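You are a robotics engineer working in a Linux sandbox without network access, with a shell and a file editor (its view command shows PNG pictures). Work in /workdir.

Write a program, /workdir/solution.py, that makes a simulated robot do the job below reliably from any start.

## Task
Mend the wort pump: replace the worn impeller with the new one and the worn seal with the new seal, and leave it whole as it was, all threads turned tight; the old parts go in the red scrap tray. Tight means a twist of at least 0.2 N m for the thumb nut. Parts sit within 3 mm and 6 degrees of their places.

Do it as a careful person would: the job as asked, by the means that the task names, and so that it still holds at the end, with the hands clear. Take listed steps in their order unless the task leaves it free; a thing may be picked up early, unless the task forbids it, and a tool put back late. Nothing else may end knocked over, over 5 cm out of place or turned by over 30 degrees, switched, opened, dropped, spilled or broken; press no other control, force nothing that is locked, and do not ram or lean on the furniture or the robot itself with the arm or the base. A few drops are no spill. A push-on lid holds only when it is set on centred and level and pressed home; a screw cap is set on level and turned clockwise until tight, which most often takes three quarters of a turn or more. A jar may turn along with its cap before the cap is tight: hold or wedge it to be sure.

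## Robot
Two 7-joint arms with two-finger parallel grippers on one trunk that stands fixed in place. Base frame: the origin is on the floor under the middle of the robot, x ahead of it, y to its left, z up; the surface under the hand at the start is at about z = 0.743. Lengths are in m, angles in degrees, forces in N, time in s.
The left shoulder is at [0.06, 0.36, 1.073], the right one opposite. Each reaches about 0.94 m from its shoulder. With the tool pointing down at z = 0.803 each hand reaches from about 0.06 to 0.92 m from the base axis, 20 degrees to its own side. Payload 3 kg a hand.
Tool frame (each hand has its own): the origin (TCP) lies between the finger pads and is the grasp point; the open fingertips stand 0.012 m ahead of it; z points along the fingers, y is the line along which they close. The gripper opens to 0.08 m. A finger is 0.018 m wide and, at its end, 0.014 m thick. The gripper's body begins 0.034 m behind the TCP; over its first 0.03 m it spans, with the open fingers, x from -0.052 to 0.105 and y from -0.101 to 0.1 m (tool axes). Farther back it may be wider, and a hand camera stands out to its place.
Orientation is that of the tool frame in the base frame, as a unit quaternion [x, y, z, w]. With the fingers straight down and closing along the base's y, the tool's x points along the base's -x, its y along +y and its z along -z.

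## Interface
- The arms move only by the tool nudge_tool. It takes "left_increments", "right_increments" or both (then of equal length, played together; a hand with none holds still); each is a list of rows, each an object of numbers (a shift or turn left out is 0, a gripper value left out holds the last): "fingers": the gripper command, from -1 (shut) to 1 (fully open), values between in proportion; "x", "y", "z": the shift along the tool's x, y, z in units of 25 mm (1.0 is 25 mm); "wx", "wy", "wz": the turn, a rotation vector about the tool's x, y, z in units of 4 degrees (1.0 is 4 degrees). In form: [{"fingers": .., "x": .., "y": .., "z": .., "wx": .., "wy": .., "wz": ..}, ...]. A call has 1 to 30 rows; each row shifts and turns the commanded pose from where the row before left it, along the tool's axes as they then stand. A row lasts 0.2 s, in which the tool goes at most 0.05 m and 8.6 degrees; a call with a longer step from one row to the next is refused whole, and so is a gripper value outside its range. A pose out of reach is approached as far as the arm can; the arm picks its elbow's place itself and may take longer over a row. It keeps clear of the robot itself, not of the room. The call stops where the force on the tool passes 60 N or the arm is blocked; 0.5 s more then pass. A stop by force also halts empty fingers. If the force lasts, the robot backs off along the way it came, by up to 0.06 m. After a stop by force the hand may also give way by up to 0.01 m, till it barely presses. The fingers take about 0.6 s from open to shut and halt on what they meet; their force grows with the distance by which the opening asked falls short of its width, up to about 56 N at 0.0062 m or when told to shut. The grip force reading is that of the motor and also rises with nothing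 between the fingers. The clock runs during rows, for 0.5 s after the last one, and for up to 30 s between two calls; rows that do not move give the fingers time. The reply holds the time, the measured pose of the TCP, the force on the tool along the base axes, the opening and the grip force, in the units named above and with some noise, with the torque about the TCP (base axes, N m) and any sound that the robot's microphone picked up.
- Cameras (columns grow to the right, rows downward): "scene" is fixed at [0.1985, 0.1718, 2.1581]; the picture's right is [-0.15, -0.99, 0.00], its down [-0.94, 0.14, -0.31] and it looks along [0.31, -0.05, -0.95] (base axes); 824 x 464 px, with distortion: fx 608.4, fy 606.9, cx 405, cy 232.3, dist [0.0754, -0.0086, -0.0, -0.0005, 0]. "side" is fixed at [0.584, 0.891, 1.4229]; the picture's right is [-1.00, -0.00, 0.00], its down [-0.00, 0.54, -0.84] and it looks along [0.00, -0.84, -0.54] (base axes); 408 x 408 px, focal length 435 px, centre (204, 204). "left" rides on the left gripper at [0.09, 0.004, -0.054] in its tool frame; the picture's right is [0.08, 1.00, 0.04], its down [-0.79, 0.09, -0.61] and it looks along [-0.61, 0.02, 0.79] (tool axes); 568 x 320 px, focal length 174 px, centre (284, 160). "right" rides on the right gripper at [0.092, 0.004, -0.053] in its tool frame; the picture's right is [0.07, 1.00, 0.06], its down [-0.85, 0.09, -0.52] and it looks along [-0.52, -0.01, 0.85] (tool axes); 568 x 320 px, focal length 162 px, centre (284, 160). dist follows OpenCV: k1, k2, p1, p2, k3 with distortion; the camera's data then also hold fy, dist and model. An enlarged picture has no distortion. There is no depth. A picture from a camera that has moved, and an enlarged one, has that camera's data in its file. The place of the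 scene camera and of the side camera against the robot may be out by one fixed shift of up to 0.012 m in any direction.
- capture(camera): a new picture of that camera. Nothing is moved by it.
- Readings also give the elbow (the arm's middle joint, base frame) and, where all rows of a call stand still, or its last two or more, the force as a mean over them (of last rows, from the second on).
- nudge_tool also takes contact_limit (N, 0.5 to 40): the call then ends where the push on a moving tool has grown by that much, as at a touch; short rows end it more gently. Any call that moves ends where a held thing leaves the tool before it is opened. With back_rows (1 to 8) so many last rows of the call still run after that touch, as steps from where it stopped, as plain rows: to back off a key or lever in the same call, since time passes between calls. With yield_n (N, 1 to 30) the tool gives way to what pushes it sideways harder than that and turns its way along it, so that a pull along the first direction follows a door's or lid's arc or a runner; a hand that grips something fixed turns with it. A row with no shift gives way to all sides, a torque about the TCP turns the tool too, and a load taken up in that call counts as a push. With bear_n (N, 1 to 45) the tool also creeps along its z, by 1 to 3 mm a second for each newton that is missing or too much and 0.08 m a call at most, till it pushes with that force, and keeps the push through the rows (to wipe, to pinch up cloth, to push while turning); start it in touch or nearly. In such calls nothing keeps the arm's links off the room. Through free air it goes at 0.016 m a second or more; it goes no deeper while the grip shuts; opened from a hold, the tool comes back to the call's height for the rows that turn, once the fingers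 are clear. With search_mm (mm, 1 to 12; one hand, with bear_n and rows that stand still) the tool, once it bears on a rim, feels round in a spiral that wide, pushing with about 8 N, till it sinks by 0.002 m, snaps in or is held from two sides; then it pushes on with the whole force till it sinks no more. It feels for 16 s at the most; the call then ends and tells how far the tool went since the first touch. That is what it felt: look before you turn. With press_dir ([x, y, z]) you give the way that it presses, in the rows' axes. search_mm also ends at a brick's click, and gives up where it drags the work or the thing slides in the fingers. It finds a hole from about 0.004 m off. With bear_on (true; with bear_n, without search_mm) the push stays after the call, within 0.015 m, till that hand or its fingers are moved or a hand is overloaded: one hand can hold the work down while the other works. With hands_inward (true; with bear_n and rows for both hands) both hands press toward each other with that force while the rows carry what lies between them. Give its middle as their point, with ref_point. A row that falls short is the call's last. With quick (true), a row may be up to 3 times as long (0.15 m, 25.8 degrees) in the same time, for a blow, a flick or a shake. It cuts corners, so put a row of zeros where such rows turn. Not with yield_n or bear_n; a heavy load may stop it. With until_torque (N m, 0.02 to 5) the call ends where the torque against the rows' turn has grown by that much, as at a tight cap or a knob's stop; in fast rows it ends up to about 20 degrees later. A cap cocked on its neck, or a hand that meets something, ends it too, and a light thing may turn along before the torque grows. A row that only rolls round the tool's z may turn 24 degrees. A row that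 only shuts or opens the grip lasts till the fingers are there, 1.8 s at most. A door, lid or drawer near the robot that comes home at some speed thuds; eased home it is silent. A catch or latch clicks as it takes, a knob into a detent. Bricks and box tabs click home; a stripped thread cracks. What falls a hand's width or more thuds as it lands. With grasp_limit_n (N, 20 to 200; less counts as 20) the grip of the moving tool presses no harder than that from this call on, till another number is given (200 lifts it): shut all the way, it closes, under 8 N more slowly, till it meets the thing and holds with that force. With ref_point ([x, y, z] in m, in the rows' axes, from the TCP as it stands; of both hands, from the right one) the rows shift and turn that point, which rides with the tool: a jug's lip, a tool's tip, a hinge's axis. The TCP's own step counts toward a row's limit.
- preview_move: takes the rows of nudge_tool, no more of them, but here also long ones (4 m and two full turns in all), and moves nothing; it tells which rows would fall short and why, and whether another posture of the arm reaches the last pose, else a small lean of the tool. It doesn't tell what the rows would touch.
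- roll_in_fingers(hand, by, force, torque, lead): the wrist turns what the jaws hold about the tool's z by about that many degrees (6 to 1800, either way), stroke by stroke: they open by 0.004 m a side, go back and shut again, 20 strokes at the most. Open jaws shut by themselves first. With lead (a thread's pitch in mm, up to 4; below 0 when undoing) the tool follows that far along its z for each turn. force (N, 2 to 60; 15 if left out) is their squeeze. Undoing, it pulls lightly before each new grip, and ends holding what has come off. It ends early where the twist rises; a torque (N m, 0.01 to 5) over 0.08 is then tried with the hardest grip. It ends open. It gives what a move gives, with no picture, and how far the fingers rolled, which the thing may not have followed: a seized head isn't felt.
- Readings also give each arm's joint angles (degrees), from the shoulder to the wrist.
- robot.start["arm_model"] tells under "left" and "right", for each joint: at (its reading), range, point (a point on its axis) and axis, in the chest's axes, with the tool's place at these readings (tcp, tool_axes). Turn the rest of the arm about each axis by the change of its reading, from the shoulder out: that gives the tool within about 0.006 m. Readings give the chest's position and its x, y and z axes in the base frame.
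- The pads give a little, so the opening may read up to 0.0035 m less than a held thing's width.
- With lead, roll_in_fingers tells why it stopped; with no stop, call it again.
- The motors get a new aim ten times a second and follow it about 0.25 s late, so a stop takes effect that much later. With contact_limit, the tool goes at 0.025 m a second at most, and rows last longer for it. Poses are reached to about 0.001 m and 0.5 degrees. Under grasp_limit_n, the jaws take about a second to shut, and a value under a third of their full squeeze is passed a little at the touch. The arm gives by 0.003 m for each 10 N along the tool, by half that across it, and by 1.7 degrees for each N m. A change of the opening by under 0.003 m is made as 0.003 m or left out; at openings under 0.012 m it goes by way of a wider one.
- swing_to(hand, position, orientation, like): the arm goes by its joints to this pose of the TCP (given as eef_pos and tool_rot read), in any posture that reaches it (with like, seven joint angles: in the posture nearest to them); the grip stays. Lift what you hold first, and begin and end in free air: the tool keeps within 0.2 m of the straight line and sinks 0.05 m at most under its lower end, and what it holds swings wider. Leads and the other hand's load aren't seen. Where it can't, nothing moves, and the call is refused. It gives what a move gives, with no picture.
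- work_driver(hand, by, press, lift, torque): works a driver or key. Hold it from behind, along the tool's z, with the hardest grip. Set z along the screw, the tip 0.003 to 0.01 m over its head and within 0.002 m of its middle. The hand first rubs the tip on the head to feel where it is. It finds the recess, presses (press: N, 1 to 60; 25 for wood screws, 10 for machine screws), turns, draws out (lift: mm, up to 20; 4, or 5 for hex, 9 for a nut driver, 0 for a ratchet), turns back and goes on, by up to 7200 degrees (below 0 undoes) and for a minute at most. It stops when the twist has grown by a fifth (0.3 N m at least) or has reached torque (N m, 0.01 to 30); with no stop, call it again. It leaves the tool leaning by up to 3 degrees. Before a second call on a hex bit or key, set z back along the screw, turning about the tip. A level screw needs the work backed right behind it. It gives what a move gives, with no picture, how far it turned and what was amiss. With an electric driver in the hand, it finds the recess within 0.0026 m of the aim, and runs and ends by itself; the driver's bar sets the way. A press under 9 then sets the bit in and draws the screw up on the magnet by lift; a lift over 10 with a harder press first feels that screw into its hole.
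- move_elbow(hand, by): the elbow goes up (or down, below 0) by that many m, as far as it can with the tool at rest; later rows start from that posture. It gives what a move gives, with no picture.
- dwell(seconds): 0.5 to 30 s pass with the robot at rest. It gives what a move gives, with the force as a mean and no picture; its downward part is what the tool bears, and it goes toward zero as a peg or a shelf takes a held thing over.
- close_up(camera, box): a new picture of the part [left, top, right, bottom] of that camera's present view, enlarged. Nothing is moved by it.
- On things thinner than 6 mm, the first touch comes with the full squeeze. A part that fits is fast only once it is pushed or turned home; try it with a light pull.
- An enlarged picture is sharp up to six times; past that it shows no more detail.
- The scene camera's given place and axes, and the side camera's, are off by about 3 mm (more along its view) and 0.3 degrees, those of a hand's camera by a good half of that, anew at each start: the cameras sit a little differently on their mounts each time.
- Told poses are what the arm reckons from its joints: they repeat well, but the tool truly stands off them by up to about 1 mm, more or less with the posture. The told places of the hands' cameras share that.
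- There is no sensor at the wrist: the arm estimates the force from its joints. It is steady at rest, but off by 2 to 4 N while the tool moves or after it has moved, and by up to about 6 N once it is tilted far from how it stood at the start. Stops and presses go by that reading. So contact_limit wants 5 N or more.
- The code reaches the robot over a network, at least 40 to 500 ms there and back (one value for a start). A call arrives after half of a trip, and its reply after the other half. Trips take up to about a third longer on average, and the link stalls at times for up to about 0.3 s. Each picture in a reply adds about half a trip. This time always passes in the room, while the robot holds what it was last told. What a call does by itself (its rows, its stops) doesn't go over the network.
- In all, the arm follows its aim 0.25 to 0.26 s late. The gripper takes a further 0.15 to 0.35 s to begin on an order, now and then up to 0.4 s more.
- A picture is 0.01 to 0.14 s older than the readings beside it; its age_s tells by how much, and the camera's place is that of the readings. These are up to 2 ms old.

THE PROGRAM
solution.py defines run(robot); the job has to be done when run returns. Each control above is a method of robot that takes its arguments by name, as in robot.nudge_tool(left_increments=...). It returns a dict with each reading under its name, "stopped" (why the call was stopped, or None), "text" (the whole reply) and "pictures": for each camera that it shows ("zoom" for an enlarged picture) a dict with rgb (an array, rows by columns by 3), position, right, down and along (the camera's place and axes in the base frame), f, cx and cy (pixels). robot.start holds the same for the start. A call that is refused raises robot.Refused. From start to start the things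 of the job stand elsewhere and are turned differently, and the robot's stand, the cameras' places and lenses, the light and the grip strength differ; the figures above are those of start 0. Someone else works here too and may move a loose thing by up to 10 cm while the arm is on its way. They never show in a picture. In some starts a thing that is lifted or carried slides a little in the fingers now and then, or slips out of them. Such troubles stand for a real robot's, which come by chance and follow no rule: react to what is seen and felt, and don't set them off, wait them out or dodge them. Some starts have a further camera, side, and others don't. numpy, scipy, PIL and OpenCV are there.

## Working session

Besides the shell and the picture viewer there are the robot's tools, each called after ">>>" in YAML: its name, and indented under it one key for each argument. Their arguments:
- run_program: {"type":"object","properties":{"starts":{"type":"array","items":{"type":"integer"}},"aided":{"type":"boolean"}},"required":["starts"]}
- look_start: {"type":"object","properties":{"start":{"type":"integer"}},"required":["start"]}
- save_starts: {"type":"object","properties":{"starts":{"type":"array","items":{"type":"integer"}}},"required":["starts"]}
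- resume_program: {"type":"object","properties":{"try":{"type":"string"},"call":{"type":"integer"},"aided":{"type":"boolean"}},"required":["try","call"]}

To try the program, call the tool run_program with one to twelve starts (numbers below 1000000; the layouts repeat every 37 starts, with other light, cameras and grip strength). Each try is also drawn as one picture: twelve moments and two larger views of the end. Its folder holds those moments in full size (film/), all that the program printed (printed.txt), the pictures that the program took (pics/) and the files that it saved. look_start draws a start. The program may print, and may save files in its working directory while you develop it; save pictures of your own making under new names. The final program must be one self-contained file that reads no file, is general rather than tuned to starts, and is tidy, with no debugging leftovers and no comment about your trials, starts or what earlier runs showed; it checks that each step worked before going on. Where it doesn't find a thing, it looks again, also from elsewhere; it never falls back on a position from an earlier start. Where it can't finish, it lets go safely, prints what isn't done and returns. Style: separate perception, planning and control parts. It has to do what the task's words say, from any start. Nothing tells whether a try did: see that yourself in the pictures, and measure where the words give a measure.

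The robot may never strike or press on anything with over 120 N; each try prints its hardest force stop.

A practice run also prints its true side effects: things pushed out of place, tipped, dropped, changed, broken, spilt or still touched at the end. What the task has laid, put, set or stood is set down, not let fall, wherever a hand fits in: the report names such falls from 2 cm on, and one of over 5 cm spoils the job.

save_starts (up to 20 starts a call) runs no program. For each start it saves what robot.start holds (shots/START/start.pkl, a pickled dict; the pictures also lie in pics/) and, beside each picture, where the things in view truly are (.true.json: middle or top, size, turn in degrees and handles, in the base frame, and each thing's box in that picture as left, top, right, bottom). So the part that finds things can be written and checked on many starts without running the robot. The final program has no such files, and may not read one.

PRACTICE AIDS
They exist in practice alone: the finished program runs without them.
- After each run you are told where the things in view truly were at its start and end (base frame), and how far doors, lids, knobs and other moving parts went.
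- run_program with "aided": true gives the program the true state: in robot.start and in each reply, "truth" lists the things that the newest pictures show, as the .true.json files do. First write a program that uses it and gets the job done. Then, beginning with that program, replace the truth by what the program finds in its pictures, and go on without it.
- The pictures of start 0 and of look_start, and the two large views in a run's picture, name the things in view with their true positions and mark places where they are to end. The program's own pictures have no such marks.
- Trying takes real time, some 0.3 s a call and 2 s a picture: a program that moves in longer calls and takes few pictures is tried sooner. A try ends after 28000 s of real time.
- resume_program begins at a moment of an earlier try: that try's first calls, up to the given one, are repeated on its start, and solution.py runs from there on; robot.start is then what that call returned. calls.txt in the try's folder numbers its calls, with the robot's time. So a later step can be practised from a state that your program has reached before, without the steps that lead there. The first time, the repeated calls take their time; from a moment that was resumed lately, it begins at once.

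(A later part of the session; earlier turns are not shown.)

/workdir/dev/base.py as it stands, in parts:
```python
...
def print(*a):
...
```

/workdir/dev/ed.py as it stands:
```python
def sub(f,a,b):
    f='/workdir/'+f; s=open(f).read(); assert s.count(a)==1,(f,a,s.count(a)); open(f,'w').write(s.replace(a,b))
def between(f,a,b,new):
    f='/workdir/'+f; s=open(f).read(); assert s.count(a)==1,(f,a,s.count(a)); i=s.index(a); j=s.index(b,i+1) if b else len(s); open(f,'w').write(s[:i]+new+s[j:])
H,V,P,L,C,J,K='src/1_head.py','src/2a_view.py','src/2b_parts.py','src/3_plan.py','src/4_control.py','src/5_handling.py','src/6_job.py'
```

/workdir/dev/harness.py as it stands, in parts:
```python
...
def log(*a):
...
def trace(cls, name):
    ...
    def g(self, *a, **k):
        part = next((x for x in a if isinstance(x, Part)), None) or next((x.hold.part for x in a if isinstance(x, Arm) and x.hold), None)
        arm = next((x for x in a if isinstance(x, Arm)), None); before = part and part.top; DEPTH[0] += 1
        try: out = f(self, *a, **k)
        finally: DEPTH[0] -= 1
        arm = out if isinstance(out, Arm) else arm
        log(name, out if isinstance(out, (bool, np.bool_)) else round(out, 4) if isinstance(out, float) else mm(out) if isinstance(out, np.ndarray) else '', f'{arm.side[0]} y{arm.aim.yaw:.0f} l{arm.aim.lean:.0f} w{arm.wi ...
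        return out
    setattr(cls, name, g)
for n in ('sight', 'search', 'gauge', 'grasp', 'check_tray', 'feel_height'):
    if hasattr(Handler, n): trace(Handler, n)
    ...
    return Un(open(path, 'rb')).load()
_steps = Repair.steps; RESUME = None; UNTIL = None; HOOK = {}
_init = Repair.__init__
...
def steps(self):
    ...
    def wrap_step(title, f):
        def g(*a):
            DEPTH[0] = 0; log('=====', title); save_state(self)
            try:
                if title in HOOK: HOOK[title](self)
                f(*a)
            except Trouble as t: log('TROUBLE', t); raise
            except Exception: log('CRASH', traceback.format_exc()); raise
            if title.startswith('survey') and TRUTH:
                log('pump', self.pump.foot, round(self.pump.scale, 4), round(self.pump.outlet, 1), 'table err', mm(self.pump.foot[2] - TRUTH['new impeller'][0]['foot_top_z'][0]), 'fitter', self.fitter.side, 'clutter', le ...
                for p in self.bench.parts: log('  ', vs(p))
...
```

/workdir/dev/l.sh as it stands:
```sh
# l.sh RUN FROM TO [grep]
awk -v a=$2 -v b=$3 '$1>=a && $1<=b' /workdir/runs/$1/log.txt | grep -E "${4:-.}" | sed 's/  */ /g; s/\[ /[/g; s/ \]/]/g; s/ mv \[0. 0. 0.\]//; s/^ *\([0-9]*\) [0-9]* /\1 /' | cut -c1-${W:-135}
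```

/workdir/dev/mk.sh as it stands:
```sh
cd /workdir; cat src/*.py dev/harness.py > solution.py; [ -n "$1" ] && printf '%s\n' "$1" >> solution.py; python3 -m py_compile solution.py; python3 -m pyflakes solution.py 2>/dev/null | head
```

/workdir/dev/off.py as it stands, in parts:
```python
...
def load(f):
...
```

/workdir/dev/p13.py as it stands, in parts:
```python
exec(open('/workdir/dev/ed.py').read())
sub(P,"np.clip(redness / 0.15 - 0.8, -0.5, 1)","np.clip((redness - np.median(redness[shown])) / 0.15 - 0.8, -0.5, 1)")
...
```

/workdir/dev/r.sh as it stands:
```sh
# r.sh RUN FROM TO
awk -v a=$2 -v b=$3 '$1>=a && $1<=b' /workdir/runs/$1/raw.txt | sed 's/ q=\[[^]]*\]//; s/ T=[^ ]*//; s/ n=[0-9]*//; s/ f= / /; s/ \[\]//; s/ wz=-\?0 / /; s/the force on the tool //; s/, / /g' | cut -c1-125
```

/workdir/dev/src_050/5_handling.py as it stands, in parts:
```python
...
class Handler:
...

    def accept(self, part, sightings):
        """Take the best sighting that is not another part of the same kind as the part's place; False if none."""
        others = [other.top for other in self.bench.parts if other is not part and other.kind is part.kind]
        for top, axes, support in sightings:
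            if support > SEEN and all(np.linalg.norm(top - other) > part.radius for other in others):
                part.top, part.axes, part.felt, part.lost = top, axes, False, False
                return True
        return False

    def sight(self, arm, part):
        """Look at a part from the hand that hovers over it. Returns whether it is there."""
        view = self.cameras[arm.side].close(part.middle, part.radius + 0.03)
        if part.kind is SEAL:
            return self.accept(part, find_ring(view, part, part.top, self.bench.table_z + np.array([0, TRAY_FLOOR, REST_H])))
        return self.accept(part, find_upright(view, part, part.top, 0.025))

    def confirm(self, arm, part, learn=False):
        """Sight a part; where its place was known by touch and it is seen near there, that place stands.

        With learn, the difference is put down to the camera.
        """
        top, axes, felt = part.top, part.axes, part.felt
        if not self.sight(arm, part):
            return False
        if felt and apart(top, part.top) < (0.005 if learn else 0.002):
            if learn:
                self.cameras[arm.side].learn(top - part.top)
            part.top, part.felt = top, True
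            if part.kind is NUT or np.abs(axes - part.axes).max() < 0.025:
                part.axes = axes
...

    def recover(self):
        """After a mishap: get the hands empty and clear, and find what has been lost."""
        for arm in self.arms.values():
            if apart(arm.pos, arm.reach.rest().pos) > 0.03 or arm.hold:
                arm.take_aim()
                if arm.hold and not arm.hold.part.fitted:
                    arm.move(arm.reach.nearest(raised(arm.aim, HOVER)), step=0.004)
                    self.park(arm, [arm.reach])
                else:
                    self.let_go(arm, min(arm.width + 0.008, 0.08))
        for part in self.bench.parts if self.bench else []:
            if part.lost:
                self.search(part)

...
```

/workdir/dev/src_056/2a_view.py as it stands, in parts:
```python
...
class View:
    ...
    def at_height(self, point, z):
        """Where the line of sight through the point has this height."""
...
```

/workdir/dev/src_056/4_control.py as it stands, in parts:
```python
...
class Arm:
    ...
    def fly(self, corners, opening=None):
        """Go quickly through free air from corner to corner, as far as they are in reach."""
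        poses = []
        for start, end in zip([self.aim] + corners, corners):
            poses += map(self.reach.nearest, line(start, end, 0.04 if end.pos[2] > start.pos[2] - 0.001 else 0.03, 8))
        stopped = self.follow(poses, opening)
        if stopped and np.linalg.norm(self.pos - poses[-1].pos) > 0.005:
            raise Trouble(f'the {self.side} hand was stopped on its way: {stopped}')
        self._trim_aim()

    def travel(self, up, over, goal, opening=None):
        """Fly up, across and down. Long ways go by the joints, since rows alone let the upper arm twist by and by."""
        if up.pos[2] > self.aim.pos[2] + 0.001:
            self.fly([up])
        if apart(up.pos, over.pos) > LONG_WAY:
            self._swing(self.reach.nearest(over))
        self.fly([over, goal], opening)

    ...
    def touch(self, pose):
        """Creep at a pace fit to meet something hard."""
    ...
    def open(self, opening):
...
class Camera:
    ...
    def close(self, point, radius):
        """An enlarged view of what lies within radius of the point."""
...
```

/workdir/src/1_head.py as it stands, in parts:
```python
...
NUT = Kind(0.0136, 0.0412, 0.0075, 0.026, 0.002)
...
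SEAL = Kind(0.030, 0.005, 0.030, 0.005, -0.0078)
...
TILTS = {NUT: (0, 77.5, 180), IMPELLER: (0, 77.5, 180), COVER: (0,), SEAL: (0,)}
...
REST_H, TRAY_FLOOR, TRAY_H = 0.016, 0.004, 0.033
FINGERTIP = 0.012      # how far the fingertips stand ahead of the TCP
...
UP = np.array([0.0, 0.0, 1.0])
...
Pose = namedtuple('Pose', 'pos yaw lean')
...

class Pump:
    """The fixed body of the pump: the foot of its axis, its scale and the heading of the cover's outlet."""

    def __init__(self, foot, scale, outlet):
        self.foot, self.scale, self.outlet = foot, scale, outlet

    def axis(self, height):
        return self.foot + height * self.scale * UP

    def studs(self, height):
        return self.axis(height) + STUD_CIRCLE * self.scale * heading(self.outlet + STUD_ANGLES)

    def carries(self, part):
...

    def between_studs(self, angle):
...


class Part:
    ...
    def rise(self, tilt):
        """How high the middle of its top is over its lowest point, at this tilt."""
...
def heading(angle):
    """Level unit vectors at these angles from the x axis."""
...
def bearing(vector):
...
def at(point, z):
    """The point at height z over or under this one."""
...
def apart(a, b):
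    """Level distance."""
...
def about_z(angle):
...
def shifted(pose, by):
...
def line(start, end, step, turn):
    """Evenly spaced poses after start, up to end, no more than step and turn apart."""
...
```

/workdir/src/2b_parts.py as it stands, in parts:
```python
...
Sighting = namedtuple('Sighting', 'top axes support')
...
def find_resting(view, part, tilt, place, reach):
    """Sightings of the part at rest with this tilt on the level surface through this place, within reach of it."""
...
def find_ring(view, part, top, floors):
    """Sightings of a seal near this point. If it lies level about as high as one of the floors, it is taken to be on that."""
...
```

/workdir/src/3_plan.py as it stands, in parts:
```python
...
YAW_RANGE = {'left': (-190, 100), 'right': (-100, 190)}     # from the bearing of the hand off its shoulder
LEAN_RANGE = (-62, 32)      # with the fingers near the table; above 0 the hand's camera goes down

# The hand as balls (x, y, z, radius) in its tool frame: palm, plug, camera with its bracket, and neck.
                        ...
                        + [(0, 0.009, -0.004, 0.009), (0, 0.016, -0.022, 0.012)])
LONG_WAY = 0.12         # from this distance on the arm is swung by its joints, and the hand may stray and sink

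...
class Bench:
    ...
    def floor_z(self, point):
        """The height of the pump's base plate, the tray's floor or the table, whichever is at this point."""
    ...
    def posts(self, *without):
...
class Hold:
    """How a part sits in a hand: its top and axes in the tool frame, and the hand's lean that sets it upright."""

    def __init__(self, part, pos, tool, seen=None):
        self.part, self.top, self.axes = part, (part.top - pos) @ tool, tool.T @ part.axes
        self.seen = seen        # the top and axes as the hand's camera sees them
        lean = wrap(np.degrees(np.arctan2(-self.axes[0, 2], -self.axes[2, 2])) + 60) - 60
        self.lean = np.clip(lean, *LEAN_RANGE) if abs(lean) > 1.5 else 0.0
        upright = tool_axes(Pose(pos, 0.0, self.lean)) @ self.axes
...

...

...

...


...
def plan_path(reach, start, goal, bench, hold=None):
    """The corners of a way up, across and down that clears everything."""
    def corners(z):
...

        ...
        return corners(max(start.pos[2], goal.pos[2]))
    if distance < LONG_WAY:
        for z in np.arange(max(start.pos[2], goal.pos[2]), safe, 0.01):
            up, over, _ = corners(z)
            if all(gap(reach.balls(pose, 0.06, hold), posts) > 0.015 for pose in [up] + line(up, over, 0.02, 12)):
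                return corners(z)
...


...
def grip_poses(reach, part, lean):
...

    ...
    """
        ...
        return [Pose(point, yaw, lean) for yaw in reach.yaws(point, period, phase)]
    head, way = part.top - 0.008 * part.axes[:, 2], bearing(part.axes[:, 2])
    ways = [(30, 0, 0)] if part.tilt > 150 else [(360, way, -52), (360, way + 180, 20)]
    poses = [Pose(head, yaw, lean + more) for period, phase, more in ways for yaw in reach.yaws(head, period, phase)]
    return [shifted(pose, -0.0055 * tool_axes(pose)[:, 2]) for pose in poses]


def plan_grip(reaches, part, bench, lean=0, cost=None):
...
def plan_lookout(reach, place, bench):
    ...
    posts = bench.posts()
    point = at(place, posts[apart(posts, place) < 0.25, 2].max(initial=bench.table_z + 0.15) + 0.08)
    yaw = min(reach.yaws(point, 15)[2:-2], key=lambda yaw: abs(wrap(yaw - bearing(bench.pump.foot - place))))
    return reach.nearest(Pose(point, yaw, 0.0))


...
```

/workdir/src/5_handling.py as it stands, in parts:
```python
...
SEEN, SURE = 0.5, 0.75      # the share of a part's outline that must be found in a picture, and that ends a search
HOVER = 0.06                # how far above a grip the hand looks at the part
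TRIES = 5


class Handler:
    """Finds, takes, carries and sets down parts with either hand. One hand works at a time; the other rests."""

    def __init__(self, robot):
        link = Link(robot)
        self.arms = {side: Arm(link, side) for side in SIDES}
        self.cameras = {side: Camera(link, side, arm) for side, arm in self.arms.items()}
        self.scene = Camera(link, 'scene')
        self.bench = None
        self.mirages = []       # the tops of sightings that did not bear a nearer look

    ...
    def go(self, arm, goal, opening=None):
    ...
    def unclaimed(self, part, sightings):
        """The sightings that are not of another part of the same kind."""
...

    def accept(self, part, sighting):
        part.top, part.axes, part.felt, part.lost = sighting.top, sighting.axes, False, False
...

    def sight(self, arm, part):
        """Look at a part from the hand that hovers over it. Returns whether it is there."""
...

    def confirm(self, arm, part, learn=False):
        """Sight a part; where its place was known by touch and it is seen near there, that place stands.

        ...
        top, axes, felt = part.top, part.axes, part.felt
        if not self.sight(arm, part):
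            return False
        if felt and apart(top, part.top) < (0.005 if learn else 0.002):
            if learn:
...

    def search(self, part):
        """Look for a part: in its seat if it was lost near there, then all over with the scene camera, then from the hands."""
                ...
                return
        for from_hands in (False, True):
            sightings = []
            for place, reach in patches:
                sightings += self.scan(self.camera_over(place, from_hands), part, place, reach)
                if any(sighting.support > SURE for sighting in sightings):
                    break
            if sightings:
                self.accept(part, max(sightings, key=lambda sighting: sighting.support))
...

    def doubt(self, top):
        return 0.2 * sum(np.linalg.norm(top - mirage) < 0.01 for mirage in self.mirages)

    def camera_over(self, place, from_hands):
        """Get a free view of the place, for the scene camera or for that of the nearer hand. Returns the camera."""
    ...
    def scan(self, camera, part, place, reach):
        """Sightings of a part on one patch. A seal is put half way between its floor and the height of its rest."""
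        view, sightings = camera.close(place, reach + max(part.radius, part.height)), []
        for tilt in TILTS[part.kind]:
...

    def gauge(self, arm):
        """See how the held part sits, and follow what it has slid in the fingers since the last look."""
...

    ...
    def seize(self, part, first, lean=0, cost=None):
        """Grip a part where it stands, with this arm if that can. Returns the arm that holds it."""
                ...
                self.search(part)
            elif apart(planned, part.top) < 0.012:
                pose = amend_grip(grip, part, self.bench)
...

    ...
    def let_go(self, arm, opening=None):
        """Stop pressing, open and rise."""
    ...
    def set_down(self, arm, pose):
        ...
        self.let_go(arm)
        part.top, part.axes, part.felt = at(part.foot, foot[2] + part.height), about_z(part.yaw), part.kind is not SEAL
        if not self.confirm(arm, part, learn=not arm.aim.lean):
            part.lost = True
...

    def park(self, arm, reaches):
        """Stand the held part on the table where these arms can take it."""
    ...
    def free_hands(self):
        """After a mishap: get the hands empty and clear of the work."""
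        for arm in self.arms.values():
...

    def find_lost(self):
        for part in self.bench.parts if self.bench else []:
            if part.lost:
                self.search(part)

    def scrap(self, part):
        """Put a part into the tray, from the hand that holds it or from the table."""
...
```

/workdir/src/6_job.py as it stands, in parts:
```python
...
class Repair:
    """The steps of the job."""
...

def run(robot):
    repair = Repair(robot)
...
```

```bash
cd /workdir && cat > dev/p14.py <<'E'
exec(open('/workdir/dev/ed.py').read())
sub(H,'''class Pump:
''','''class Missing(Trouble):
    """A part was looked for everywhere in vain."""


class Pump:
''')
# planning
sub(L,"LEAN_RANGE = (-62, 32)      # with the fingers near the table; above 0 the hand's camera goes down\n",
"""LEAN_RANGE = (-62, 32)      # with a standing part on the table; above 0 the hand's camera goes down
LOW_LEANS = (-52, 20)       # the same with a fallen part
""")
sub(L,"LONG_WAY = 0.12         # from this distance on the arm is swung by its joints, and the hand may stray and sink",
      "LONG_WAY = 0.12         # from this distance on an empty hand is swung by the joints, and may stray and sink")
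sub(L,'''and the hand's lean that sets it upright."""''','''and the hand's lean that sets it upright.

    One that is held on its head can only be brought on to its side.
    """''')
sub(L,"self.lean = np.clip(lean, *LEAN_RANGE) if abs(lean) > 1.5 else 0.0","self.lean = LOW_LEANS[0] if lean < -110 else np.clip(lean, *LEAN_RANGE) * (abs(lean) > 1.5)")
sub(L,'''that clears everything."""''','''that clears everything. A load is carried as low as it can be."""''')
sub(L,"    if distance < LONG_WAY:\n","    if hold or distance < LONG_WAY:\n        margin = 0.015 if distance < LONG_WAY else 0.025\n")
sub(L,"posts) > 0.015 for pose in [up]","posts) > margin for pose in [up]")
between(L,"    head, way = part.top - 0.008","    return [shifted(pose, -0.0055",'''    head, way = part.top - 0.008 * part.axes[:, 2], bearing(part.axes[:, 2])
    if part.tilt > 150:
        poses = [Pose(head + 0.0045 * UP, yaw, LOW_LEANS[1]) for yaw in reach.yaws(head, 30)]
    else:
        poses = [Pose(head, yaw, lean + low) for turn, low in zip((0, 180), LOW_LEANS) for yaw in reach.yaws(head, 360, way + turn)]
''')
between(L,"    point = at(place, posts[apart(posts, place) < 0.25","    yaw = min(reach.yaws(point, 15)[2:-2]",'''    point = reach.shoulder + max(apart(place, reach.shoulder), 0.28) * heading(bearing(place - reach.shoulder))
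    point = at(point, posts[apart(posts, point) < 0.25, 2].max(initial=bench.table_z + 0.15) + 0.08)
''')
# control
sub(C,'''        """Go quickly through free air from corner to corner, as far as they are in reach."""
        poses = []
        for start, end in zip([self.aim] + corners, corners):
            poses += map(self.reach.nearest, line(start, end, 0.04 if end.pos[2] > start.pos[2] - 0.001 else 0.03, 8))
''','''        """Go through free air from corner to corner, as far as they are in reach; gently with a load."""
        poses = []
        for start, end in zip([self.aim] + corners, corners):
            poses += map(self.reach.nearest, line(start, end, 0.018 if self.hold else 0.03, 8))
''')
sub(C,"Long ways go by the joints, since rows alone let the upper arm twist by and by.","The joints take an empty hand a long way, which undoes the twist that rows give the arm.")
sub(C,"        if apart(up.pos, over.pos) > LONG_WAY:","        if apart(up.pos, over.pos) > LONG_WAY and not self.hold:")
# handling
sub(J,'''TRIES = 5

''','''TRIES = 5


def gather(looks):
    """The sightings of one look after another, until one is beyond doubt."""
    sightings = []
    for look in looks:
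        sightings += look
        if any(sighting.support > SURE for sighting in look):
            break
    return sightings

''')
between(J,"    def accept(self, part, sighting):","    def confirm(",'''    def accept(self, part, sightings):
        """Put the part where it was best seen. Returns whether it was seen at all."""
        if sightings:
            part.top, part.axes, _ = max(sightings, key=lambda sighting: sighting.support)
            part.felt = part.lost = False
            part.fitted = part.kind is not NUT and self.bench.pump.carries(part)
        return bool(sightings)

    def glimpse(self, arm, part):
        """Sightings of a part from the hand that hovers over it."""
        view = self.cameras[arm.side].close(part.middle, part.radius + 0.03)
        if part.kind is SEAL:
            return self.unclaimed(part, find_ring(view, part, part.top, self.bench.table_z + np.array([0, TRAY_FLOOR, REST_H])))
        tilts = sorted(TILTS[part.kind], key=lambda tilt: abs(tilt - part.tilt))
        place = at(part.middle, part.top[2] - part.rise(tilts[0]))
        return gather(self.unclaimed(part, find_resting(view, part, tilt, place, 0.025))
                      for tilt in (tilts[:1] if part.fitted else tilts))

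    def look_on_pump(self, part):
        """See how a part lies on the pump, from further sides if need be. Returns whether it is there."""
        def look_from(yaw):
            self.go(arm, Pose(above, yaw, 0.0), 0.08)
            return self.glimpse(arm, part)

        arm, above = self.fitter, part.seat.top + (HOVER + FINGERTIP) * UP
        yaws = sorted(arm.reach.yaws(above, 90, arm.aim.yaw), key=lambda yaw: abs(yaw - arm.aim.yaw))
        return self.accept(part, gather(map(look_from, yaws)))

''')
sub(J,"        if not self.sight(arm, part):\n            return False\n        if felt and apart(top, part.top) <","        if not self.accept(part, self.glimpse(arm, part)):\n            return False\n        if felt and np.linalg.norm(top - part.top) <")
between(J,"        for from_hands in (False, True):\n            sightings = []","    def doubt(",'''        for from_hands in (False, True):
            looks = (self.scan(self.camera_over(place, from_hands), part, place, reach) for place, reach in patches)
            if self.accept(part, gather(looks)):
                return
        raise Missing(f'the {part.name} was not found')

''')
between(J,"        view, sightings = camera.close(place, reach","    def gauge(",'''        def on_its_floor(top, axes, support):
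            top = view.at_height(top, top[2] + max(self.bench.floor_z(top) - place[2], REST_H / 2 * (part.kind is SEAL)))
            return Sighting(top, axes, support - self.doubt(top))

        view = camera.close(place, reach + max(part.radius, part.height))
        return gather(self.unclaimed(part, [on_its_floor(*seen) for seen in find_resting(view, part, tilt, place, reach)])
                      for tilt in TILTS[part.kind])

''')
sub(J,"elif apart(planned, part.top) < 0.012:","elif np.linalg.norm(planned - part.top) < 0.015:")
sub(J,"""        part.top, part.axes, part.felt = at(part.foot, foot[2] + part.height), about_z(part.yaw), part.kind is not SEAL
        if not self.confirm(arm, part, learn=not arm.aim.lean):""","""        part.top = at(part.foot if part.tilt < 30 else part.middle, foot[2] + part.height)
        part.axes, part.felt = about_z(part.yaw), part.kind is not SEAL
        if not self.confirm(arm, part, learn=abs(arm.aim.lean) < 18):""")
between(J,"    def find_lost(self):","    def scrap(",'''    def lower_loads(self):
        """As a last resort, leave what is still held on whatever is under it."""
        for arm in self.arms.values():
            if arm.hold:
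                arm.touch(arm.aim._replace(pos=at(arm.aim.pos, self.bench.table_z)))
                self.let_go(arm)

    def find_lost(self):
        """Search for what has slipped away, and take a nut that has fallen on the pump out of the way."""
        for part in self.bench.parts:
            if part.lost:
                self.search(part)
            if part.kind is NUT and not part.fitted and self.bench.pump.carries(part):
                arm = self.seize(part, self.fitter)
                self.park(arm, [arm.reach])

''')
between(K,"def run(robot):",None,'''def attempt(action, *arguments):
    """Returns what went wrong, or None. A picture that nothing can be fitted to counts as a setback too."""
    try:
        action(*arguments)
    except (Trouble, ValueError, IndexError) as setback:
        print(f'Setback: {setback}.')
        return setback
    return None


def run(robot):
    repair = Repair(robot)
    hands, steps, setbacks = repair.hands, repair.steps(), []
    while steps and len(setbacks) < TRIES and not any(isinstance(setback, Missing) for setback in setbacks):
        setback = (setbacks and attempt(hands.recover)) or attempt(*steps[0][1:])
        steps, setbacks = (steps, setbacks + [setback]) if setback else (steps[1:], [])
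    if not steps:
        print('The pump is mended.')
        return
    for action in (hands.free_hands, hands.lower_loads, hands.rest) if hands.bench else ():
        attempt(action)
    print('Not done: ' + ', '.join(step[0] for step in steps) + '.')
''')
sub(J,'''    def find_lost(self):
        """Search for what has slipped away, and take a nut that has fallen on the pump out of the way."""
        for part in self.bench.parts:
''','''    def recover(self):
        """After a mishap: free the hands, search for what is lost, and take a nut that has fallen on the pump off it."""
        self.free_hands()
        for part in self.bench.parts if self.bench else []:
''')
sub(J,'"""After a mishap: get the hands empty and clear of the work."""','"""Get the hands empty and clear of the work."""')
sub('dev/harness.py',"for n in ('sight', 'search',","for n in ('accept',")
sub('dev/harness.py',"name in ('sight', 'gauge') and","name in ('accept', 'gauge') and")
sub('dev/harness.py',"SUP[0] if name in ('sight', 'gauge', 'search') else '')","SUP[0] if name == 'gauge' else sys._getframe(1).f_code.co_name + ' %.2f' % max([s.support for s in a[1]] + [0]) if name == 'accept' else '')")
sub('dev/harness.py',"_steps = Repair.steps;","""_attempt = attempt
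def attempt(action, *a):
    def g(*a):
        try: action(*a)
        except Trouble as t: log('TROUBLE', t); raise
        except Exception: log('CRASH', traceback.format_exc()); raise
    return _attempt(g, *a)
_steps = Repair.steps;""")
between('dev/harness.py',"            try:\n                if title in HOOK","            if title.startswith('survey')","            if title in HOOK: HOOK[title](self)\n            f(*a)\n")
E
python3 dev/p14.py && sh dev/mk.sh && cat > dev/s.sh <<'E'
# s.sh RUNPREFIX : summary
for r in /workdir/runs/$1*; do echo "## $(basename $r) $(tail -1 $r/log.txt | cut -c1-50)"; grep -E "TROUBLE|CRASH|Error|TEXT|REFUSED|feel_gaps|False|!MOVED" $r/log.txt | grep -v "MOVED worn seal\|MOVED new seal" | sed 's/  */ /g; s/\[ /[/g; s/ \]/]/g; s/ mv \[0. 0. 0.\]//; s/^ *\([0-9]*\) [0-9]* /\1 /' | cut -c1-${W:-110} | head -${N:-12}; done
E
```

```text
(no output)
```

>>> run_program:
  starts: [1,2,3,4,7,25,27,31]
  aided: true

```text
start 1: the program ran to its end; ended at 1327 s after 753 calls; force stops 1, the hardest at 245 N; side effects: none; picture: runs/057_start1/film.png
truly, at the start (base frame, m): new impeller middle [0.561, 0.274, 0.758], turned -103.0 degrees; new seal middle [0.65, 0.441, 0.758], turned 137.0 degrees; pump cover middle [0.638, 0.159, 0.898], turned -92.0 degrees; thumb nut middle [0.681, 0.143, 0.894], turned -92.0 degrees; thumb nut middle [0.64, 0.212, 0.894], turned -92.0 degrees; thumb nut middle [0.594, 0.146, 0.894], turned -92.0 degrees; scrap tray top [0.618, -0.066, 0.742], turned -91.0 degrees; seal rest middle [0.649, 0.444, 0.747], turned -133.0 degrees
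truly, at the end (base frame, m): new impeller middle [0.639, 0.164, 0.864], turned -98.0 degrees; new seal middle [0.638, 0.164, 0.865], turned 107.0 degrees; pump cover middle [0.638, 0.159, 0.898], turned -93.0 degrees; thumb nut middle [0.681, 0.143, 0.894], turned -127.0 degrees; thumb nut middle [0.64, 0.212, 0.894], turned -164.0 degrees; thumb nut middle [0.594, 0.146, 0.894], turned -136.0 degrees; worn impeller middle [0.665, -0.066, 0.762], turned -77.0 degrees; worn seal middle [0.572, -0.067, 0.745], turned 81.0 degrees; scrap tray top [0.618, -0.066, 0.742], turned -91.0 degrees
The pump is mended.

start 2: the program ran to its end; ended at 833 s after 353 calls; force stops 0; side effects: none; picture: runs/057_start2/film.png
truly, at the start (base frame, m): new impeller middle [0.586, 0.45, 0.759], turned -157.0 degrees; new seal middle [0.72, 0.415, 0.757], turned -4.0 degrees; pump cover middle [0.673, 0.241, 0.899], turned -84.0 degrees; thumb nut middle [0.718, 0.23, 0.895], turned -84.0 degrees; thumb nut middle [0.668, 0.294, 0.895], turned -84.0 degrees; thumb nut middle [0.632, 0.222, 0.895], turned -84.0 degrees; scrap tray top [0.787, -0.171, 0.743], turned -66.0 degrees
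truly, at the end (base frame, m): new impeller middle [0.586, 0.45, 0.759], turned -157.0 degrees; new seal middle [0.72, 0.415, 0.757], turned -4.0 degrees; pump cover middle [0.517, -0.015, 0.77], turned -84.0 degrees; thumb nut middle [0.664, 0.049, 0.758], turned 22.0 degrees; thumb nut middle [0.501, 0.155, 0.758], turned 20.0 degrees; thumb nut middle [0.484, 0.305, 0.758], turned 39.0 degrees; worn impeller middle [0.408, 0.216, 0.759], turned -81.0 degrees; worn seal middle [0.673, 0.246, 0.866], turned -84.0 degrees; scrap tray top [0.787, -0.171, 0.743], turned -66.0 degrees; seal rest middle [0.719, 0.416, 0.747], turned -92.0 degrees
Setback: the worn impeller slipped out of the fingers.
  return _methods._mean(a, axis=axis, dtype=dtype,
  ret = um.true_divide(
Setback: the right hand was stopped on its way: out of reach.
Setback: the right hand was stopped on its way: out of reach.
Setback: the right hand was stopped on its way: out of reach.
Setback: the right hand was stopped on its way: out of reach.
Setback: the right hand was stopped on its way: out of reach.
Setback: the right hand was stopped on its way: out of reach.
Not done: scrap the worn impeller, scrap the worn seal, fit the new impeller, fit the new seal, put the cover on, put nut 1 on, put nut 2 on, put nut 3 on, tighten the nuts, draw the hands back.

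start 3: the program ran to its end; ended at 1501 s after 835 calls; force stops 0; side effects: none; picture: runs/057_start3/film.png
truly, at the start (base frame, m): new impeller middle [0.599, 0.396, 0.756], turned 146.0 degrees; new seal middle [0.711, 0.476, 0.752], turned -1.0 degrees; pump cover middle [0.619, 0.258, 0.91], turned -87.0 degrees; thumb nut middle [0.668, 0.244, 0.905], turned -87.0 degrees; thumb nut middle [0.616, 0.316, 0.905], turned -87.0 degrees; thumb nut middle [0.573, 0.238, 0.906], turned -106.0 degrees; worn impeller middle [0.619, 0.263, 0.872], turned -87.0 degrees; scrap tray top [0.665, -0.026, 0.738], turned -98.0 degrees
truly, at the end (base frame, m): new impeller middle [0.619, 0.263, 0.872], turned -153.0 degrees; new seal middle [0.62, 0.264, 0.873], turned -21.0 degrees; pump cover middle [0.619, 0.257, 0.91], turned -87.0 degrees; thumb nut middle [0.668, 0.244, 0.905], turned -77.0 degrees; thumb nut middle [0.616, 0.316, 0.905], turned -79.0 degrees; thumb nut middle [0.573, 0.238, 0.905], turned 43.0 degrees; worn impeller middle [0.621, -0.021, 0.76], turned -87.0 degrees; worn seal middle [0.707, -0.041, 0.74], turned -90.0 degrees; scrap tray top [0.665, -0.026, 0.738], turned -98.0 degrees
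The pump is mended.

start 4: the program ran to its end; ended at 1778 s after 926 calls; force stops 0; side effects: none; picture: runs/057_start4/film.png
truly, at the start (base frame, m): new impeller middle [0.696, 0.104, 0.753], turned -17.0 degrees; new seal middle [0.833, 0.164, 0.749], turned 18.0 degrees; pump cover middle [0.767, -0.008, 0.9], turned -100.0 degrees; thumb nut middle [0.809, -0.031, 0.896], turned -100.0 degrees; thumb nut middle [0.777, 0.047, 0.895], turned -100.0 degrees; thumb nut middle [0.72, -0.016, 0.896], turned -100.0 degrees; worn impeller middle [0.768, -0.003, 0.864], turned -100.0 degrees; worn seal middle [0.768, -0.003, 0.865], turned -100.0 degrees; scrap tray top [0.638, -0.239, 0.736], turned -108.0 degrees
truly, at the end (base frame, m): new impeller middle [0.768, -0.003, 0.864], turned 78.0 degrees; new seal middle [0.768, -0.003, 0.865], turned -42.0 degrees; pump cover middle [0.767, -0.008, 0.9], turned -101.0 degrees; thumb nut middle [0.809, -0.031, 0.896], turned -113.0 degrees; thumb nut middle [0.777, 0.047, 0.896], turned 161.0 degrees; thumb nut middle [0.72, -0.016, 0.896], turned 136.0 degrees; worn impeller middle [0.595, -0.225, 0.757], turned -144.0 degrees; worn seal middle [0.678, -0.252, 0.738], turned -120.0 degrees; scrap tray top [0.638, -0.239, 0.736], turned -108.0 degrees
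The pump is mended.

start 7: the program ran to its end; ended at 1587 s after 841 calls; force stops 0; side effects: none; picture: runs/057_start7/film.png
truly, at the start (base frame, m): new impeller middle [0.692, 0.468, 0.769], turned -141.0 degrees; new seal middle [0.807, 0.518, 0.765], turned -174.0 degrees; pump cover middle [0.672, 0.318, 0.924], turned -75.0 degrees; thumb nut middle [0.723, 0.314, 0.92], turned -75.0 degrees; thumb nut middle [0.657, 0.375, 0.921], turned 12.0 degrees; thumb nut middle [0.63, 0.29, 0.92], turned -75.0 degrees; worn impeller middle [0.671, 0.324, 0.886], turned -75.0 degrees; worn seal middle [0.671, 0.324, 0.887], turned -75.0 degrees; scrap tray top [0.661, 0.004, 0.75], turned -27.0 degrees
truly, at the end (base frame, m): new impeller middle [0.671, 0.324, 0.886], turned -79.0 degrees; new seal middle [0.671, 0.324, 0.887], turned 163.0 degrees; pump cover middle [0.673, 0.317, 0.924], turned -75.0 degrees; thumb nut middle [0.723, 0.314, 0.92], turned -61.0 degrees; thumb nut middle [0.657, 0.375, 0.92], turned -108.0 degrees; thumb nut middle [0.63, 0.29, 0.92], turned 88.0 degrees; worn impeller middle [0.682, 0.043, 0.773], turned -120.0 degrees; worn seal middle [0.653, -0.037, 0.753], turned -62.0 degrees; scrap tray top [0.661, 0.004, 0.75], turned -27.0 degrees
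Setback: the cover slipped out of the fingers.
Setback: the cover slipped out of the fingers.
Setback: nut 2 did not catch its thread.
The pump is mended.

start 25: the program ran to its end; ended at 13123 s after 1717 calls; force stops 0; side effects: none; picture: runs/057_start25/film.png
truly, at the start (base frame, m): new impeller middle [0.87, 0.382, 0.773], turned 23.0 degrees; new seal middle [0.805, 0.486, 0.769], turned -13.0 degrees; pump cover middle [0.714, 0.26, 0.933], turned -82.0 degrees; thumb nut middle [0.766, 0.251, 0.931], turned -98.0 degrees; thumb nut middle [0.706, 0.321, 0.931], turned -145.0 degrees; thumb nut middle [0.667, 0.237, 0.929], turned -140.0 degrees; scrap tray top [0.703, -0.149, 0.754], turned -68.0 degrees
truly, at the end (base frame, m): new impeller middle [0.87, 0.382, 0.773], turned 23.0 degrees; new seal middle [0.805, 0.486, 0.769], turned -13.0 degrees; pump cover middle [0.591, 0.525, 0.785], turned -82.0 degrees; thumb nut middle [0.53, 0.365, 0.772], turned 107.0 degrees; thumb nut middle [0.62, 0.08, 0.772], turned 96.0 degrees; thumb nut middle [0.531, 0.17, 0.772], turned -35.0 degrees; worn impeller middle [0.531, 0.202, 0.773], turned -130.0 degrees; worn seal middle [0.713, 0.267, 0.895], turned -82.0 degrees; scrap tray top [0.703, -0.149, 0.754], turned -68.0 degrees
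Setback: the nut 2 slipped out of the fingers.
Setback: the worn impeller slipped out of the fingers.
Setback: the worn impeller could not be gripped.
Setback: the worn impeller could not be gripped.
Setback: the worn impeller could not be gripped.
Setback: the worn impeller could not be gripped.
Not done: scrap the worn impeller, scrap the worn seal, fit the new impeller, fit the new seal, put the cover on, put nut 1 on, put nut 2 on, put nut 3 on, tighten the nuts, draw the hands back.

start 27: the program ran to its end; ended at 12870 s after 2893 calls; force stops 0; side effects: none; picture: runs/057_start27/film.png
truly, at the start (base frame, m): new impeller middle [0.858, -0.042, 0.759], turned 128.0 degrees; new seal middle [0.666, 0.319, 0.757], turned 26.0 degrees; pump cover middle [0.684, 0.067, 0.912], turned -79.0 degrees; thumb nut middle [0.733, 0.06, 0.908], turned 144.0 degrees; thumb nut middle [0.673, 0.124, 0.909], turned 48.0 degrees; thumb nut middle [0.64, 0.042, 0.909], turned -81.0 degrees; worn seal middle [0.683, 0.073, 0.876], turned -79.0 degrees; scrap tray top [0.782, -0.257, 0.741], turned -28.0 degrees
truly, at the end (base frame, m): new impeller middle [0.858, -0.042, 0.759], turned 128.0 degrees; new seal middle [0.666, 0.319, 0.757], turned 26.0 degrees; pump cover middle [0.457, 0.285, 0.771], turned -80.0 degrees; thumb nut middle [0.484, 0.02, 0.758], turned 171.0 degrees; thumb nut middle [0.579, -0.031, 0.758], turned -169.0 degrees; thumb nut middle [0.486, 0.127, 0.758], turned 113.0 degrees; worn impeller middle [0.803, -0.216, 0.763], turned -75.0 degrees; worn seal middle [0.751, -0.296, 0.743], turned -92.0 degrees; scrap tray top [0.782, -0.257, 0.741], turned -28.0 degrees
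Setback: the nut 1 slipped out of the fingers.
Setback: the worn impeller slipped out of the fingers.
Setback: the worn seal slipped out of the fingers.
Setback: the new impeller could not be gripped.
Setback: the new impeller was not found.
Not done: fit the new impeller, fit the new seal, put the cover on, put nut 1 on, put nut 2 on, put nut 3 on, tighten the nuts, draw the hands back.

start 31: the program ran to its end; ended at 2720 s after 660 calls; force stops 0; side effects: none; picture: runs/057_start31/film.png
truly, at the start (base frame, m): new impeller middle [0.924, 0.325, 0.753], turned -160.0 degrees; new seal middle [0.626, 0.314, 0.749], turned 28.0 degrees; pump cover middle [0.665, 0.146, 0.903], turned -79.0 degrees; thumb nut middle [0.713, 0.139, 0.899], turned 116.0 degrees; thumb nut middle [0.654, 0.202, 0.9], turned 43.0 degrees; thumb nut middle [0.622, 0.122, 0.9], turned 127.0 degrees; scrap tray top [0.649, -0.157, 0.735], turned -107.0 degrees; seal rest middle [0.63, 0.314, 0.739], turned -79.0 degrees
truly, at the end (base frame, m): new impeller middle [0.924, 0.325, 0.753], turned -160.0 degrees; new seal middle [0.626, 0.314, 0.749], turned 28.0 degrees; pump cover middle [0.442, 0.406, 0.764], turned -80.0 degrees; thumb nut middle [0.469, 0.095, 0.752], turned 142.0 degrees; thumb nut middle [0.485, 0.245, 0.752], turned -137.0 degrees; thumb nut middle [0.515, 0.005, 0.752], turned -54.0 degrees; worn impeller middle [0.609, -0.146, 0.756], turned -34.0 degrees; worn seal middle [0.693, -0.161, 0.737], turned -79.0 degrees; scrap tray top [0.649, -0.157, 0.735], turned -107.0 degrees
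Setback: the new impeller was not found.
Not done: fit the new impeller, fit the new seal, put the cover on, put nut 1 on, put nut 2 on, put nut 3 on, tighten the nuts, draw the hands back.
```

```bash
cd /workdir; sh dev/s.sh 057
```

```text
## 057_start1  750 1321 ===== draw the hands back
425 TEXT stopped in row 2 (left hand): the force on the tool passed its limit at 245 N (the readings are from 
604 feel_gaps [1.6 1.4 1.2] 
750 feel_gaps [-0. 0.1 -0.] 
## 057_start2  353  833 TROUBLE the right hand was stopped on it
294 !MOVED worn impeller [0.409 0.215 0.759] -> [0.432 0.196 0.759] -84.0 -117.0 79
294 TROUBLE the worn impeller slipped out of the fingers
340 TEXT right hand out of reach, approached as far as the arm can: row 3 (row 3: the arm would meet the other
340 TROUBLE the right hand was stopped on its way: out of reach
343 TEXT right hand out of reach, approached as far as the arm can: row 1 (row 1: the arm would meet the other
343 TROUBLE the right hand was stopped on its way: out of reach
346 TEXT right hand out of reach, approached as far as the arm can: row 1 (row 1: the arm would meet the other
346 TROUBLE the right hand was stopped on its way: out of reach
349 TEXT right hand out of reach, approached as far as the arm can: row 1 (row 1: the arm would meet the other
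349 TROUBLE the right hand was stopped on its way: out of reach
352 TEXT right hand out of reach, approached as far as the arm can: row 1 (row 1: the arm would meet the other
352 TROUBLE the right hand was stopped on its way: out of reach
## 057_start25 1717 12821 TROUBLE the worn impeller could not be 
147 !MOVED thumb nut [0.765 0.25 0.973] -> [0.766 0.251 0.936] 98.0 107.0 0
147 TROUBLE the nut 2 slipped out of the fingers
269 !MOVED worn impeller [0.714 0.267 0.974] -> [0.532 0.203 0.773] -82.0 -133.0 179
269 TEXT heard: thud
269 TROUBLE the worn impeller slipped out of the fingers
365 accept False worn impeller [0.713 0.266 0.894] tilt 0/180 ERR [182.1 63.7 120.6] dy -21.0 look_on_pump 0.0
448 accept False worn impeller [0.532 0.201 0.773] tilt 180/180 ERR [0.6 -0.6 -0.4] dy -5.9 confirm 0.00
529 TROUBLE the worn impeller could not be gripped
559 accept False worn impeller [0.713 0.266 0.894] tilt 0/180 ERR [182.1 63.7 120.6] dy -21.0 look_on_pump 0.0
735 TROUBLE the worn impeller could not be gripped
738 accept False worn impeller [0.8 0.482 0.771] tilt 77/180 ERR [268.6 280.1 -1.7] dy 6.8 (stale) confirm 0.0
880 accept False worn impeller [1.137 -0.009 0.771] tilt 77/180 ERR [605.6 -211.2 -1.7] dy 19.4 search 0.00
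## 057_start27 2887 12857 TROUBLE the new impeller was not found
94 !MOVED thumb nut [0.64 0.042 0.909] -> [0.575 -0.104 0.766] -81.0 163.0 9
94 TEXT heard: thud
94 TROUBLE the nut 1 slipped out of the fingers
95 !MOVED thumb nut [0.575 -0.104 0.766] -> [0.579 -0.031 0.758] 163.0 -169.0 180
270 TROUBLE the worn impeller slipped out of the fingers
346 TROUBLE the worn seal slipped out of the fingers
424 accept False new impeller [0.858 -0.043 0.759] tilt 0/0 ERR [0.2 -0.7 0.] dy -0.7 search 0.00
541 accept False new impeller [0.683 0.07 0.875] tilt 0/0 ERR [-175. 111.5 115.6] dy -26.9 look_on_pump 0.00
575 accept False new impeller [0.683 0.07 0.875] tilt 0/0 ERR [-175. 111.5 115.6] dy -26.9 search 0.00
746 accept False new impeller [0.855 -0.044 0.758] tilt 78/0 ERR [-3.2 -2.2 -1.3] dy 10.1 search 0.00
860 accept False new impeller [0.683 0.07 0.875] tilt 0/0 ERR [-175. 111.5 115.6] dy -26.9 look_on_pump 0.00
895 accept False new impeller [0.683 0.07 0.875] tilt 0/0 ERR [-175. 111.5 115.6] dy -26.9 search 0.00
## 057_start3  832 1494 ===== draw the hands back
307 accept False worn seal [0.707 -0.04 0.74] tilt 0/0 ERR [0.5 0.5 0.4] confirm 0.00
596 feel_gaps [0.5 0.8 0.7] 
832 feel_gaps [0.3 -0. 0.2] 
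## 057_start31  655 2703 TROUBLE the new impeller was not found
395 accept False new impeller [0.614 -0.147 0.757] tilt 180/0 ERR [-310. -471.8 3.9] dy 25.1 confirm 0.00
423 accept False new impeller [0.614 -0.147 0.757] tilt 180/0 ERR [-310. -471.8 3.9] dy 25.1 search 0.00
572 accept False new impeller [1.084 0.24 0.752] tilt 77/0 ERR [160.3 -85.3 -1.4] dy 12.7 search 0.00
655 accept False new impeller [1.084 0.24 0.752] tilt 77/0 ERR [160.3 -85.3 -1.4] dy 12.7 search 0.00
655 TROUBLE the new impeller was not found
## 057_start4  922 1772 ===== draw the hands back
384 accept False worn seal [0.679 -0.252 0.739] tilt 0/0 ERR [0.7 -0. 1.2] confirm 0.00
771 feel_gaps [0.4 0.5 0.3] 
883 REFUSED swing_to was refused: it found no way there; nothing moved {'hand': 'left', 'position': [0.28, 0.6
922 feel_gaps [-0.3 -0.1 -0.3] 
## 057_start7  838 1581 ===== draw the hands back
415 !MOVED pump cover [0.6354 0.6471 0.994] -> [0.6461 0.6192 0.782] -75.0 -82.0 2
415 TEXT heard: thud
415 TROUBLE the cover slipped out of the fingers
430 !MOVED pump cover [0.6451 0.6232 0.781] -> [0.6533 0.6351 0.781] -82.0 -74.0 0
430 TEXT heard: thud
430 TROUBLE the cover slipped out of the fingers
536 TROUBLE nut 2 did not catch its thread
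681 feel_gaps [1. 0.8 1.] 
838 feel_gaps [0. -0.2 0.1] 
```

```bash
cd /workdir && for r in runs/057*; do echo $r $(stat -c %y $r/state_0.pkl | cut -c12-19) $(stat -c %y $r/log.txt | cut -c12-19) $(stat -c %y $r/film.png | cut -c12-19) pics $(ls $r/pics/*.png | wc -l); done; W=150 sh dev/l.sh 057_start1 395 440; sh dev/r.sh 057_start1 420 429; df -h /workdir | tail -1
```

```text
runs/057_start1 01:51:14 02:09:19 00:00:00 pics 71
runs/057_start2 01:51:14 02:07:24 00:00:00 pics 61
runs/057_start25 01:50:56 06:34:30 00:00:00 pics 1021
runs/057_start27 01:50:57 05:43:19 00:00:00 pics 956
runs/057_start3 01:51:13 02:11:49 00:00:00 pics 68
runs/057_start31 01:51:14 02:48:29 00:00:00 pics 206
runs/057_start4 01:50:57 02:12:36 00:00:00 pics 77
runs/057_start7 01:50:57 02:10:48 00:00:00 pics 83
396 accept True new seal [0.638 0.164 0.864] tilt 1/0 ERR [-0.6 -0.3 -0.6] mv [-0. 0. -5.] look_on_pump 0.55
396 ===== put the cover on
400 accept True cover [0.366 -0.04 0.769] tilt 0/0 ERR [-0.6 -0. 0.3] dy -0.3 mv [-0.1 0.7 0.] confirm 0.94
404 gauge l y-92 l0 w21.4 cover [0.366 -0.04 0.769] tilt 0/0 ERR [-0.4 -0.7 0.3] dy -0.3 sup 0.93
404 grasp True l y-92 l0 w21.4 cover [0.366 -0.04 0.769] tilt 0/0 ERR [-0.4 -0.7 0.3] dy -0.3 
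407 gauge l y-92 l0 w21.4 cover [0.638 0.166 0.969] tilt 0/0 ERR [-0.1 -0.7 0.2] dy -0.3 sup 0.86
409 enter l y-92 l0 w21.4 cover [0.638 0.165 0.899] tilt 0/0 ERR [-0. -1.3 0.1] dy -0.3 
421 accept True cover [0.638 0.166 0.899] tilt 0/0 ERR [-0.5 -0.6 0.5] dy -0.3 mv [-0.2 1.2 0.] look_on_pump 0.75
425 TEXT stopped in row 2 (left hand): the force on the tool passed its limit at 245 N (the readings are from after the stop); the commanded pose is n
428 press_home True z 0.1 
428 ===== put nut 1 on
432 accept True nut 1 [0.455 0.096 0.758] tilt 0/0 ERR [-0.5 0.5 0.5] mv [-0.2 0.1 0.] confirm 1.00
436 gauge l y-75 l0 w23.8 nut 1 [0.454 0.095 0.758] tilt 0/0 ERR [-0.7 0.3 0.5] sup 1.00
436 grasp True l y-75 l0 w23.8 nut 1 [0.454 0.095 0.758] tilt 0/0 ERR [-0.7 0.3 0.5] 
439 gauge l y85 l0 w23.8 nut 1 [0.64 0.212 0.961] tilt 1/1 ERR [-0.3 0.3 0.5] sup 0.97
420 l dz=0.0 wz=-180 f=1.0 p=[0.6377 0.1641 1.0012] F=[0.3 0.6 0.6] w=0.0796 
422 l dz=30.0 f=-0.7 p=[0.6377 0.1645 0.9715] F=[-0.7 -0.2 0.4] w=0.0119 
423 l dz=30.0 [7] p=[0.6381 0.1641 0.9416] F=[-0.3 0.4 4.3] w=0.0119 
424 l dz=3.0 p=[0.6381 0.1641 0.9416] F=[-2.0 1.0 8.6] w=0.0119 
425 l dz=3.0 p=[0.6381 0.1648 0.9415] F=[0.0 1.0 4.3] w=0.0119  passed its limit at 245 N (the reading
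426 l dz=3.0 p=[0.6382 0.1648 0.9415] F=[-2.2 1.7 9.8] w=0.0117 
427 l dz=3.0 p=[0.6382 0.1648 0.9415] F=[-4.9 2.6 15.5] w=0.0117 
428 l dz=-35.9 p=[0.6384 0.1642 0.9702] F=[-0.7 1.1 -0.2] w=0.0119 
429 l dz=-134.0 p=[0.6381 0.1647 1.1053] F=[-0.4 -0.5 0.2] w=0.0119 
/dev/vda        252G  4.3G   77G   6% /
```

```bash
cd /workdir && for f in runs/*/raw.txt; do grep "passed its" $f | while read l; do n=$(echo $l | cut -d' ' -f1); d=$(dirname $f); st=$(awk -v n=$n '$1<n && /=====/{s=$4" "$5" "$6" "$7} END{print s}' $d/log.txt); echo "$(basename $d) $st: $(echo $l | sed 's/ q=\[[^]]*\]//; s/ T=[^ ]*//; s/the force on the tool passed its limit at//; s/(the read.*//; s/ F=\[[^]]*\]//; s/ wz=-\?0//')"; done; done | cut -c1-150
```

```text
039_start0 fit the new seal: 389 l n=3 dz=7.9 f= [] p=[0.6817, 0.1681, 0.9019] w=0.0559  120 N 
039_start1 take nut 2 off: 169 l n=16 dz=27.0 f= [7] p=[0.455, 0.2304, 0.7759] w=0.0238  60 N 
039_start1 scrap the worn seal: 304 l n=5 dz=-45.0 f= [] p=[0.6374, 0.1663, 0.8869] w=0.0187  72 N 
040_start14 scrap the worn seal: 447 r n=1 dz=0.0 f=0.599 [200] p=[0.6973, -0.0491, 0.8906] w=0.0615 :  60 N 
040_start14 scrap the worn seal: 577 r n=1 dz=0.0 f=-1.0 [30] p=[0.6974, -0.0496, 0.8907] w=0.0585 :  60 N 
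040_start14 put the cover on: 723 r n=6 dz=-221.8 f=0.024 [] p=[0.6979, -0.0498, 0.8964] w=0.0507 :  73 N 
040_start16 put the cover on: 400 l n=3 dz=28.3 f= [] p=[0.4439, 0.3345, 0.8443] w=0.044  60 N 
040_start16 put the cover on: 431 l n=5 dz=60.2 f=0.005 [] p=[0.4395, 0.3351, 0.8627] w=0.0398  80 N 
040_start16 put the cover on: 437 l n=4 dz=33.7 f= [] p=[0.4438, 0.3355, 0.8624] w=0.0398  76 N 
040_start16 put the cover on: 443 l n=4 dz=33.8 f= [] p=[0.4426, 0.3367, 0.8625] w=0.0398  68 N 
040_start16 put the cover on: 449 l n=4 dz=33.6 f= [] p=[0.4447, 0.3345, 0.8624] w=0.0398  60 N 
040_start23 fit the new seal: 429 l n=2 dz=6.0 f= [] p=[0.7216, 0.0589, 0.908] w=0.0483  60 N 
046_start23 fit the new seal: 681 l n=3 dz=7.6 f= [] p=[0.7208, 0.0595, 0.8907] w=0.0508  60 N 
057_start1 put the cover on: 425 l n=2 dz=3.0 f= [] p=[0.6381, 0.1648, 0.9415] w=0.0119  245 N 
```

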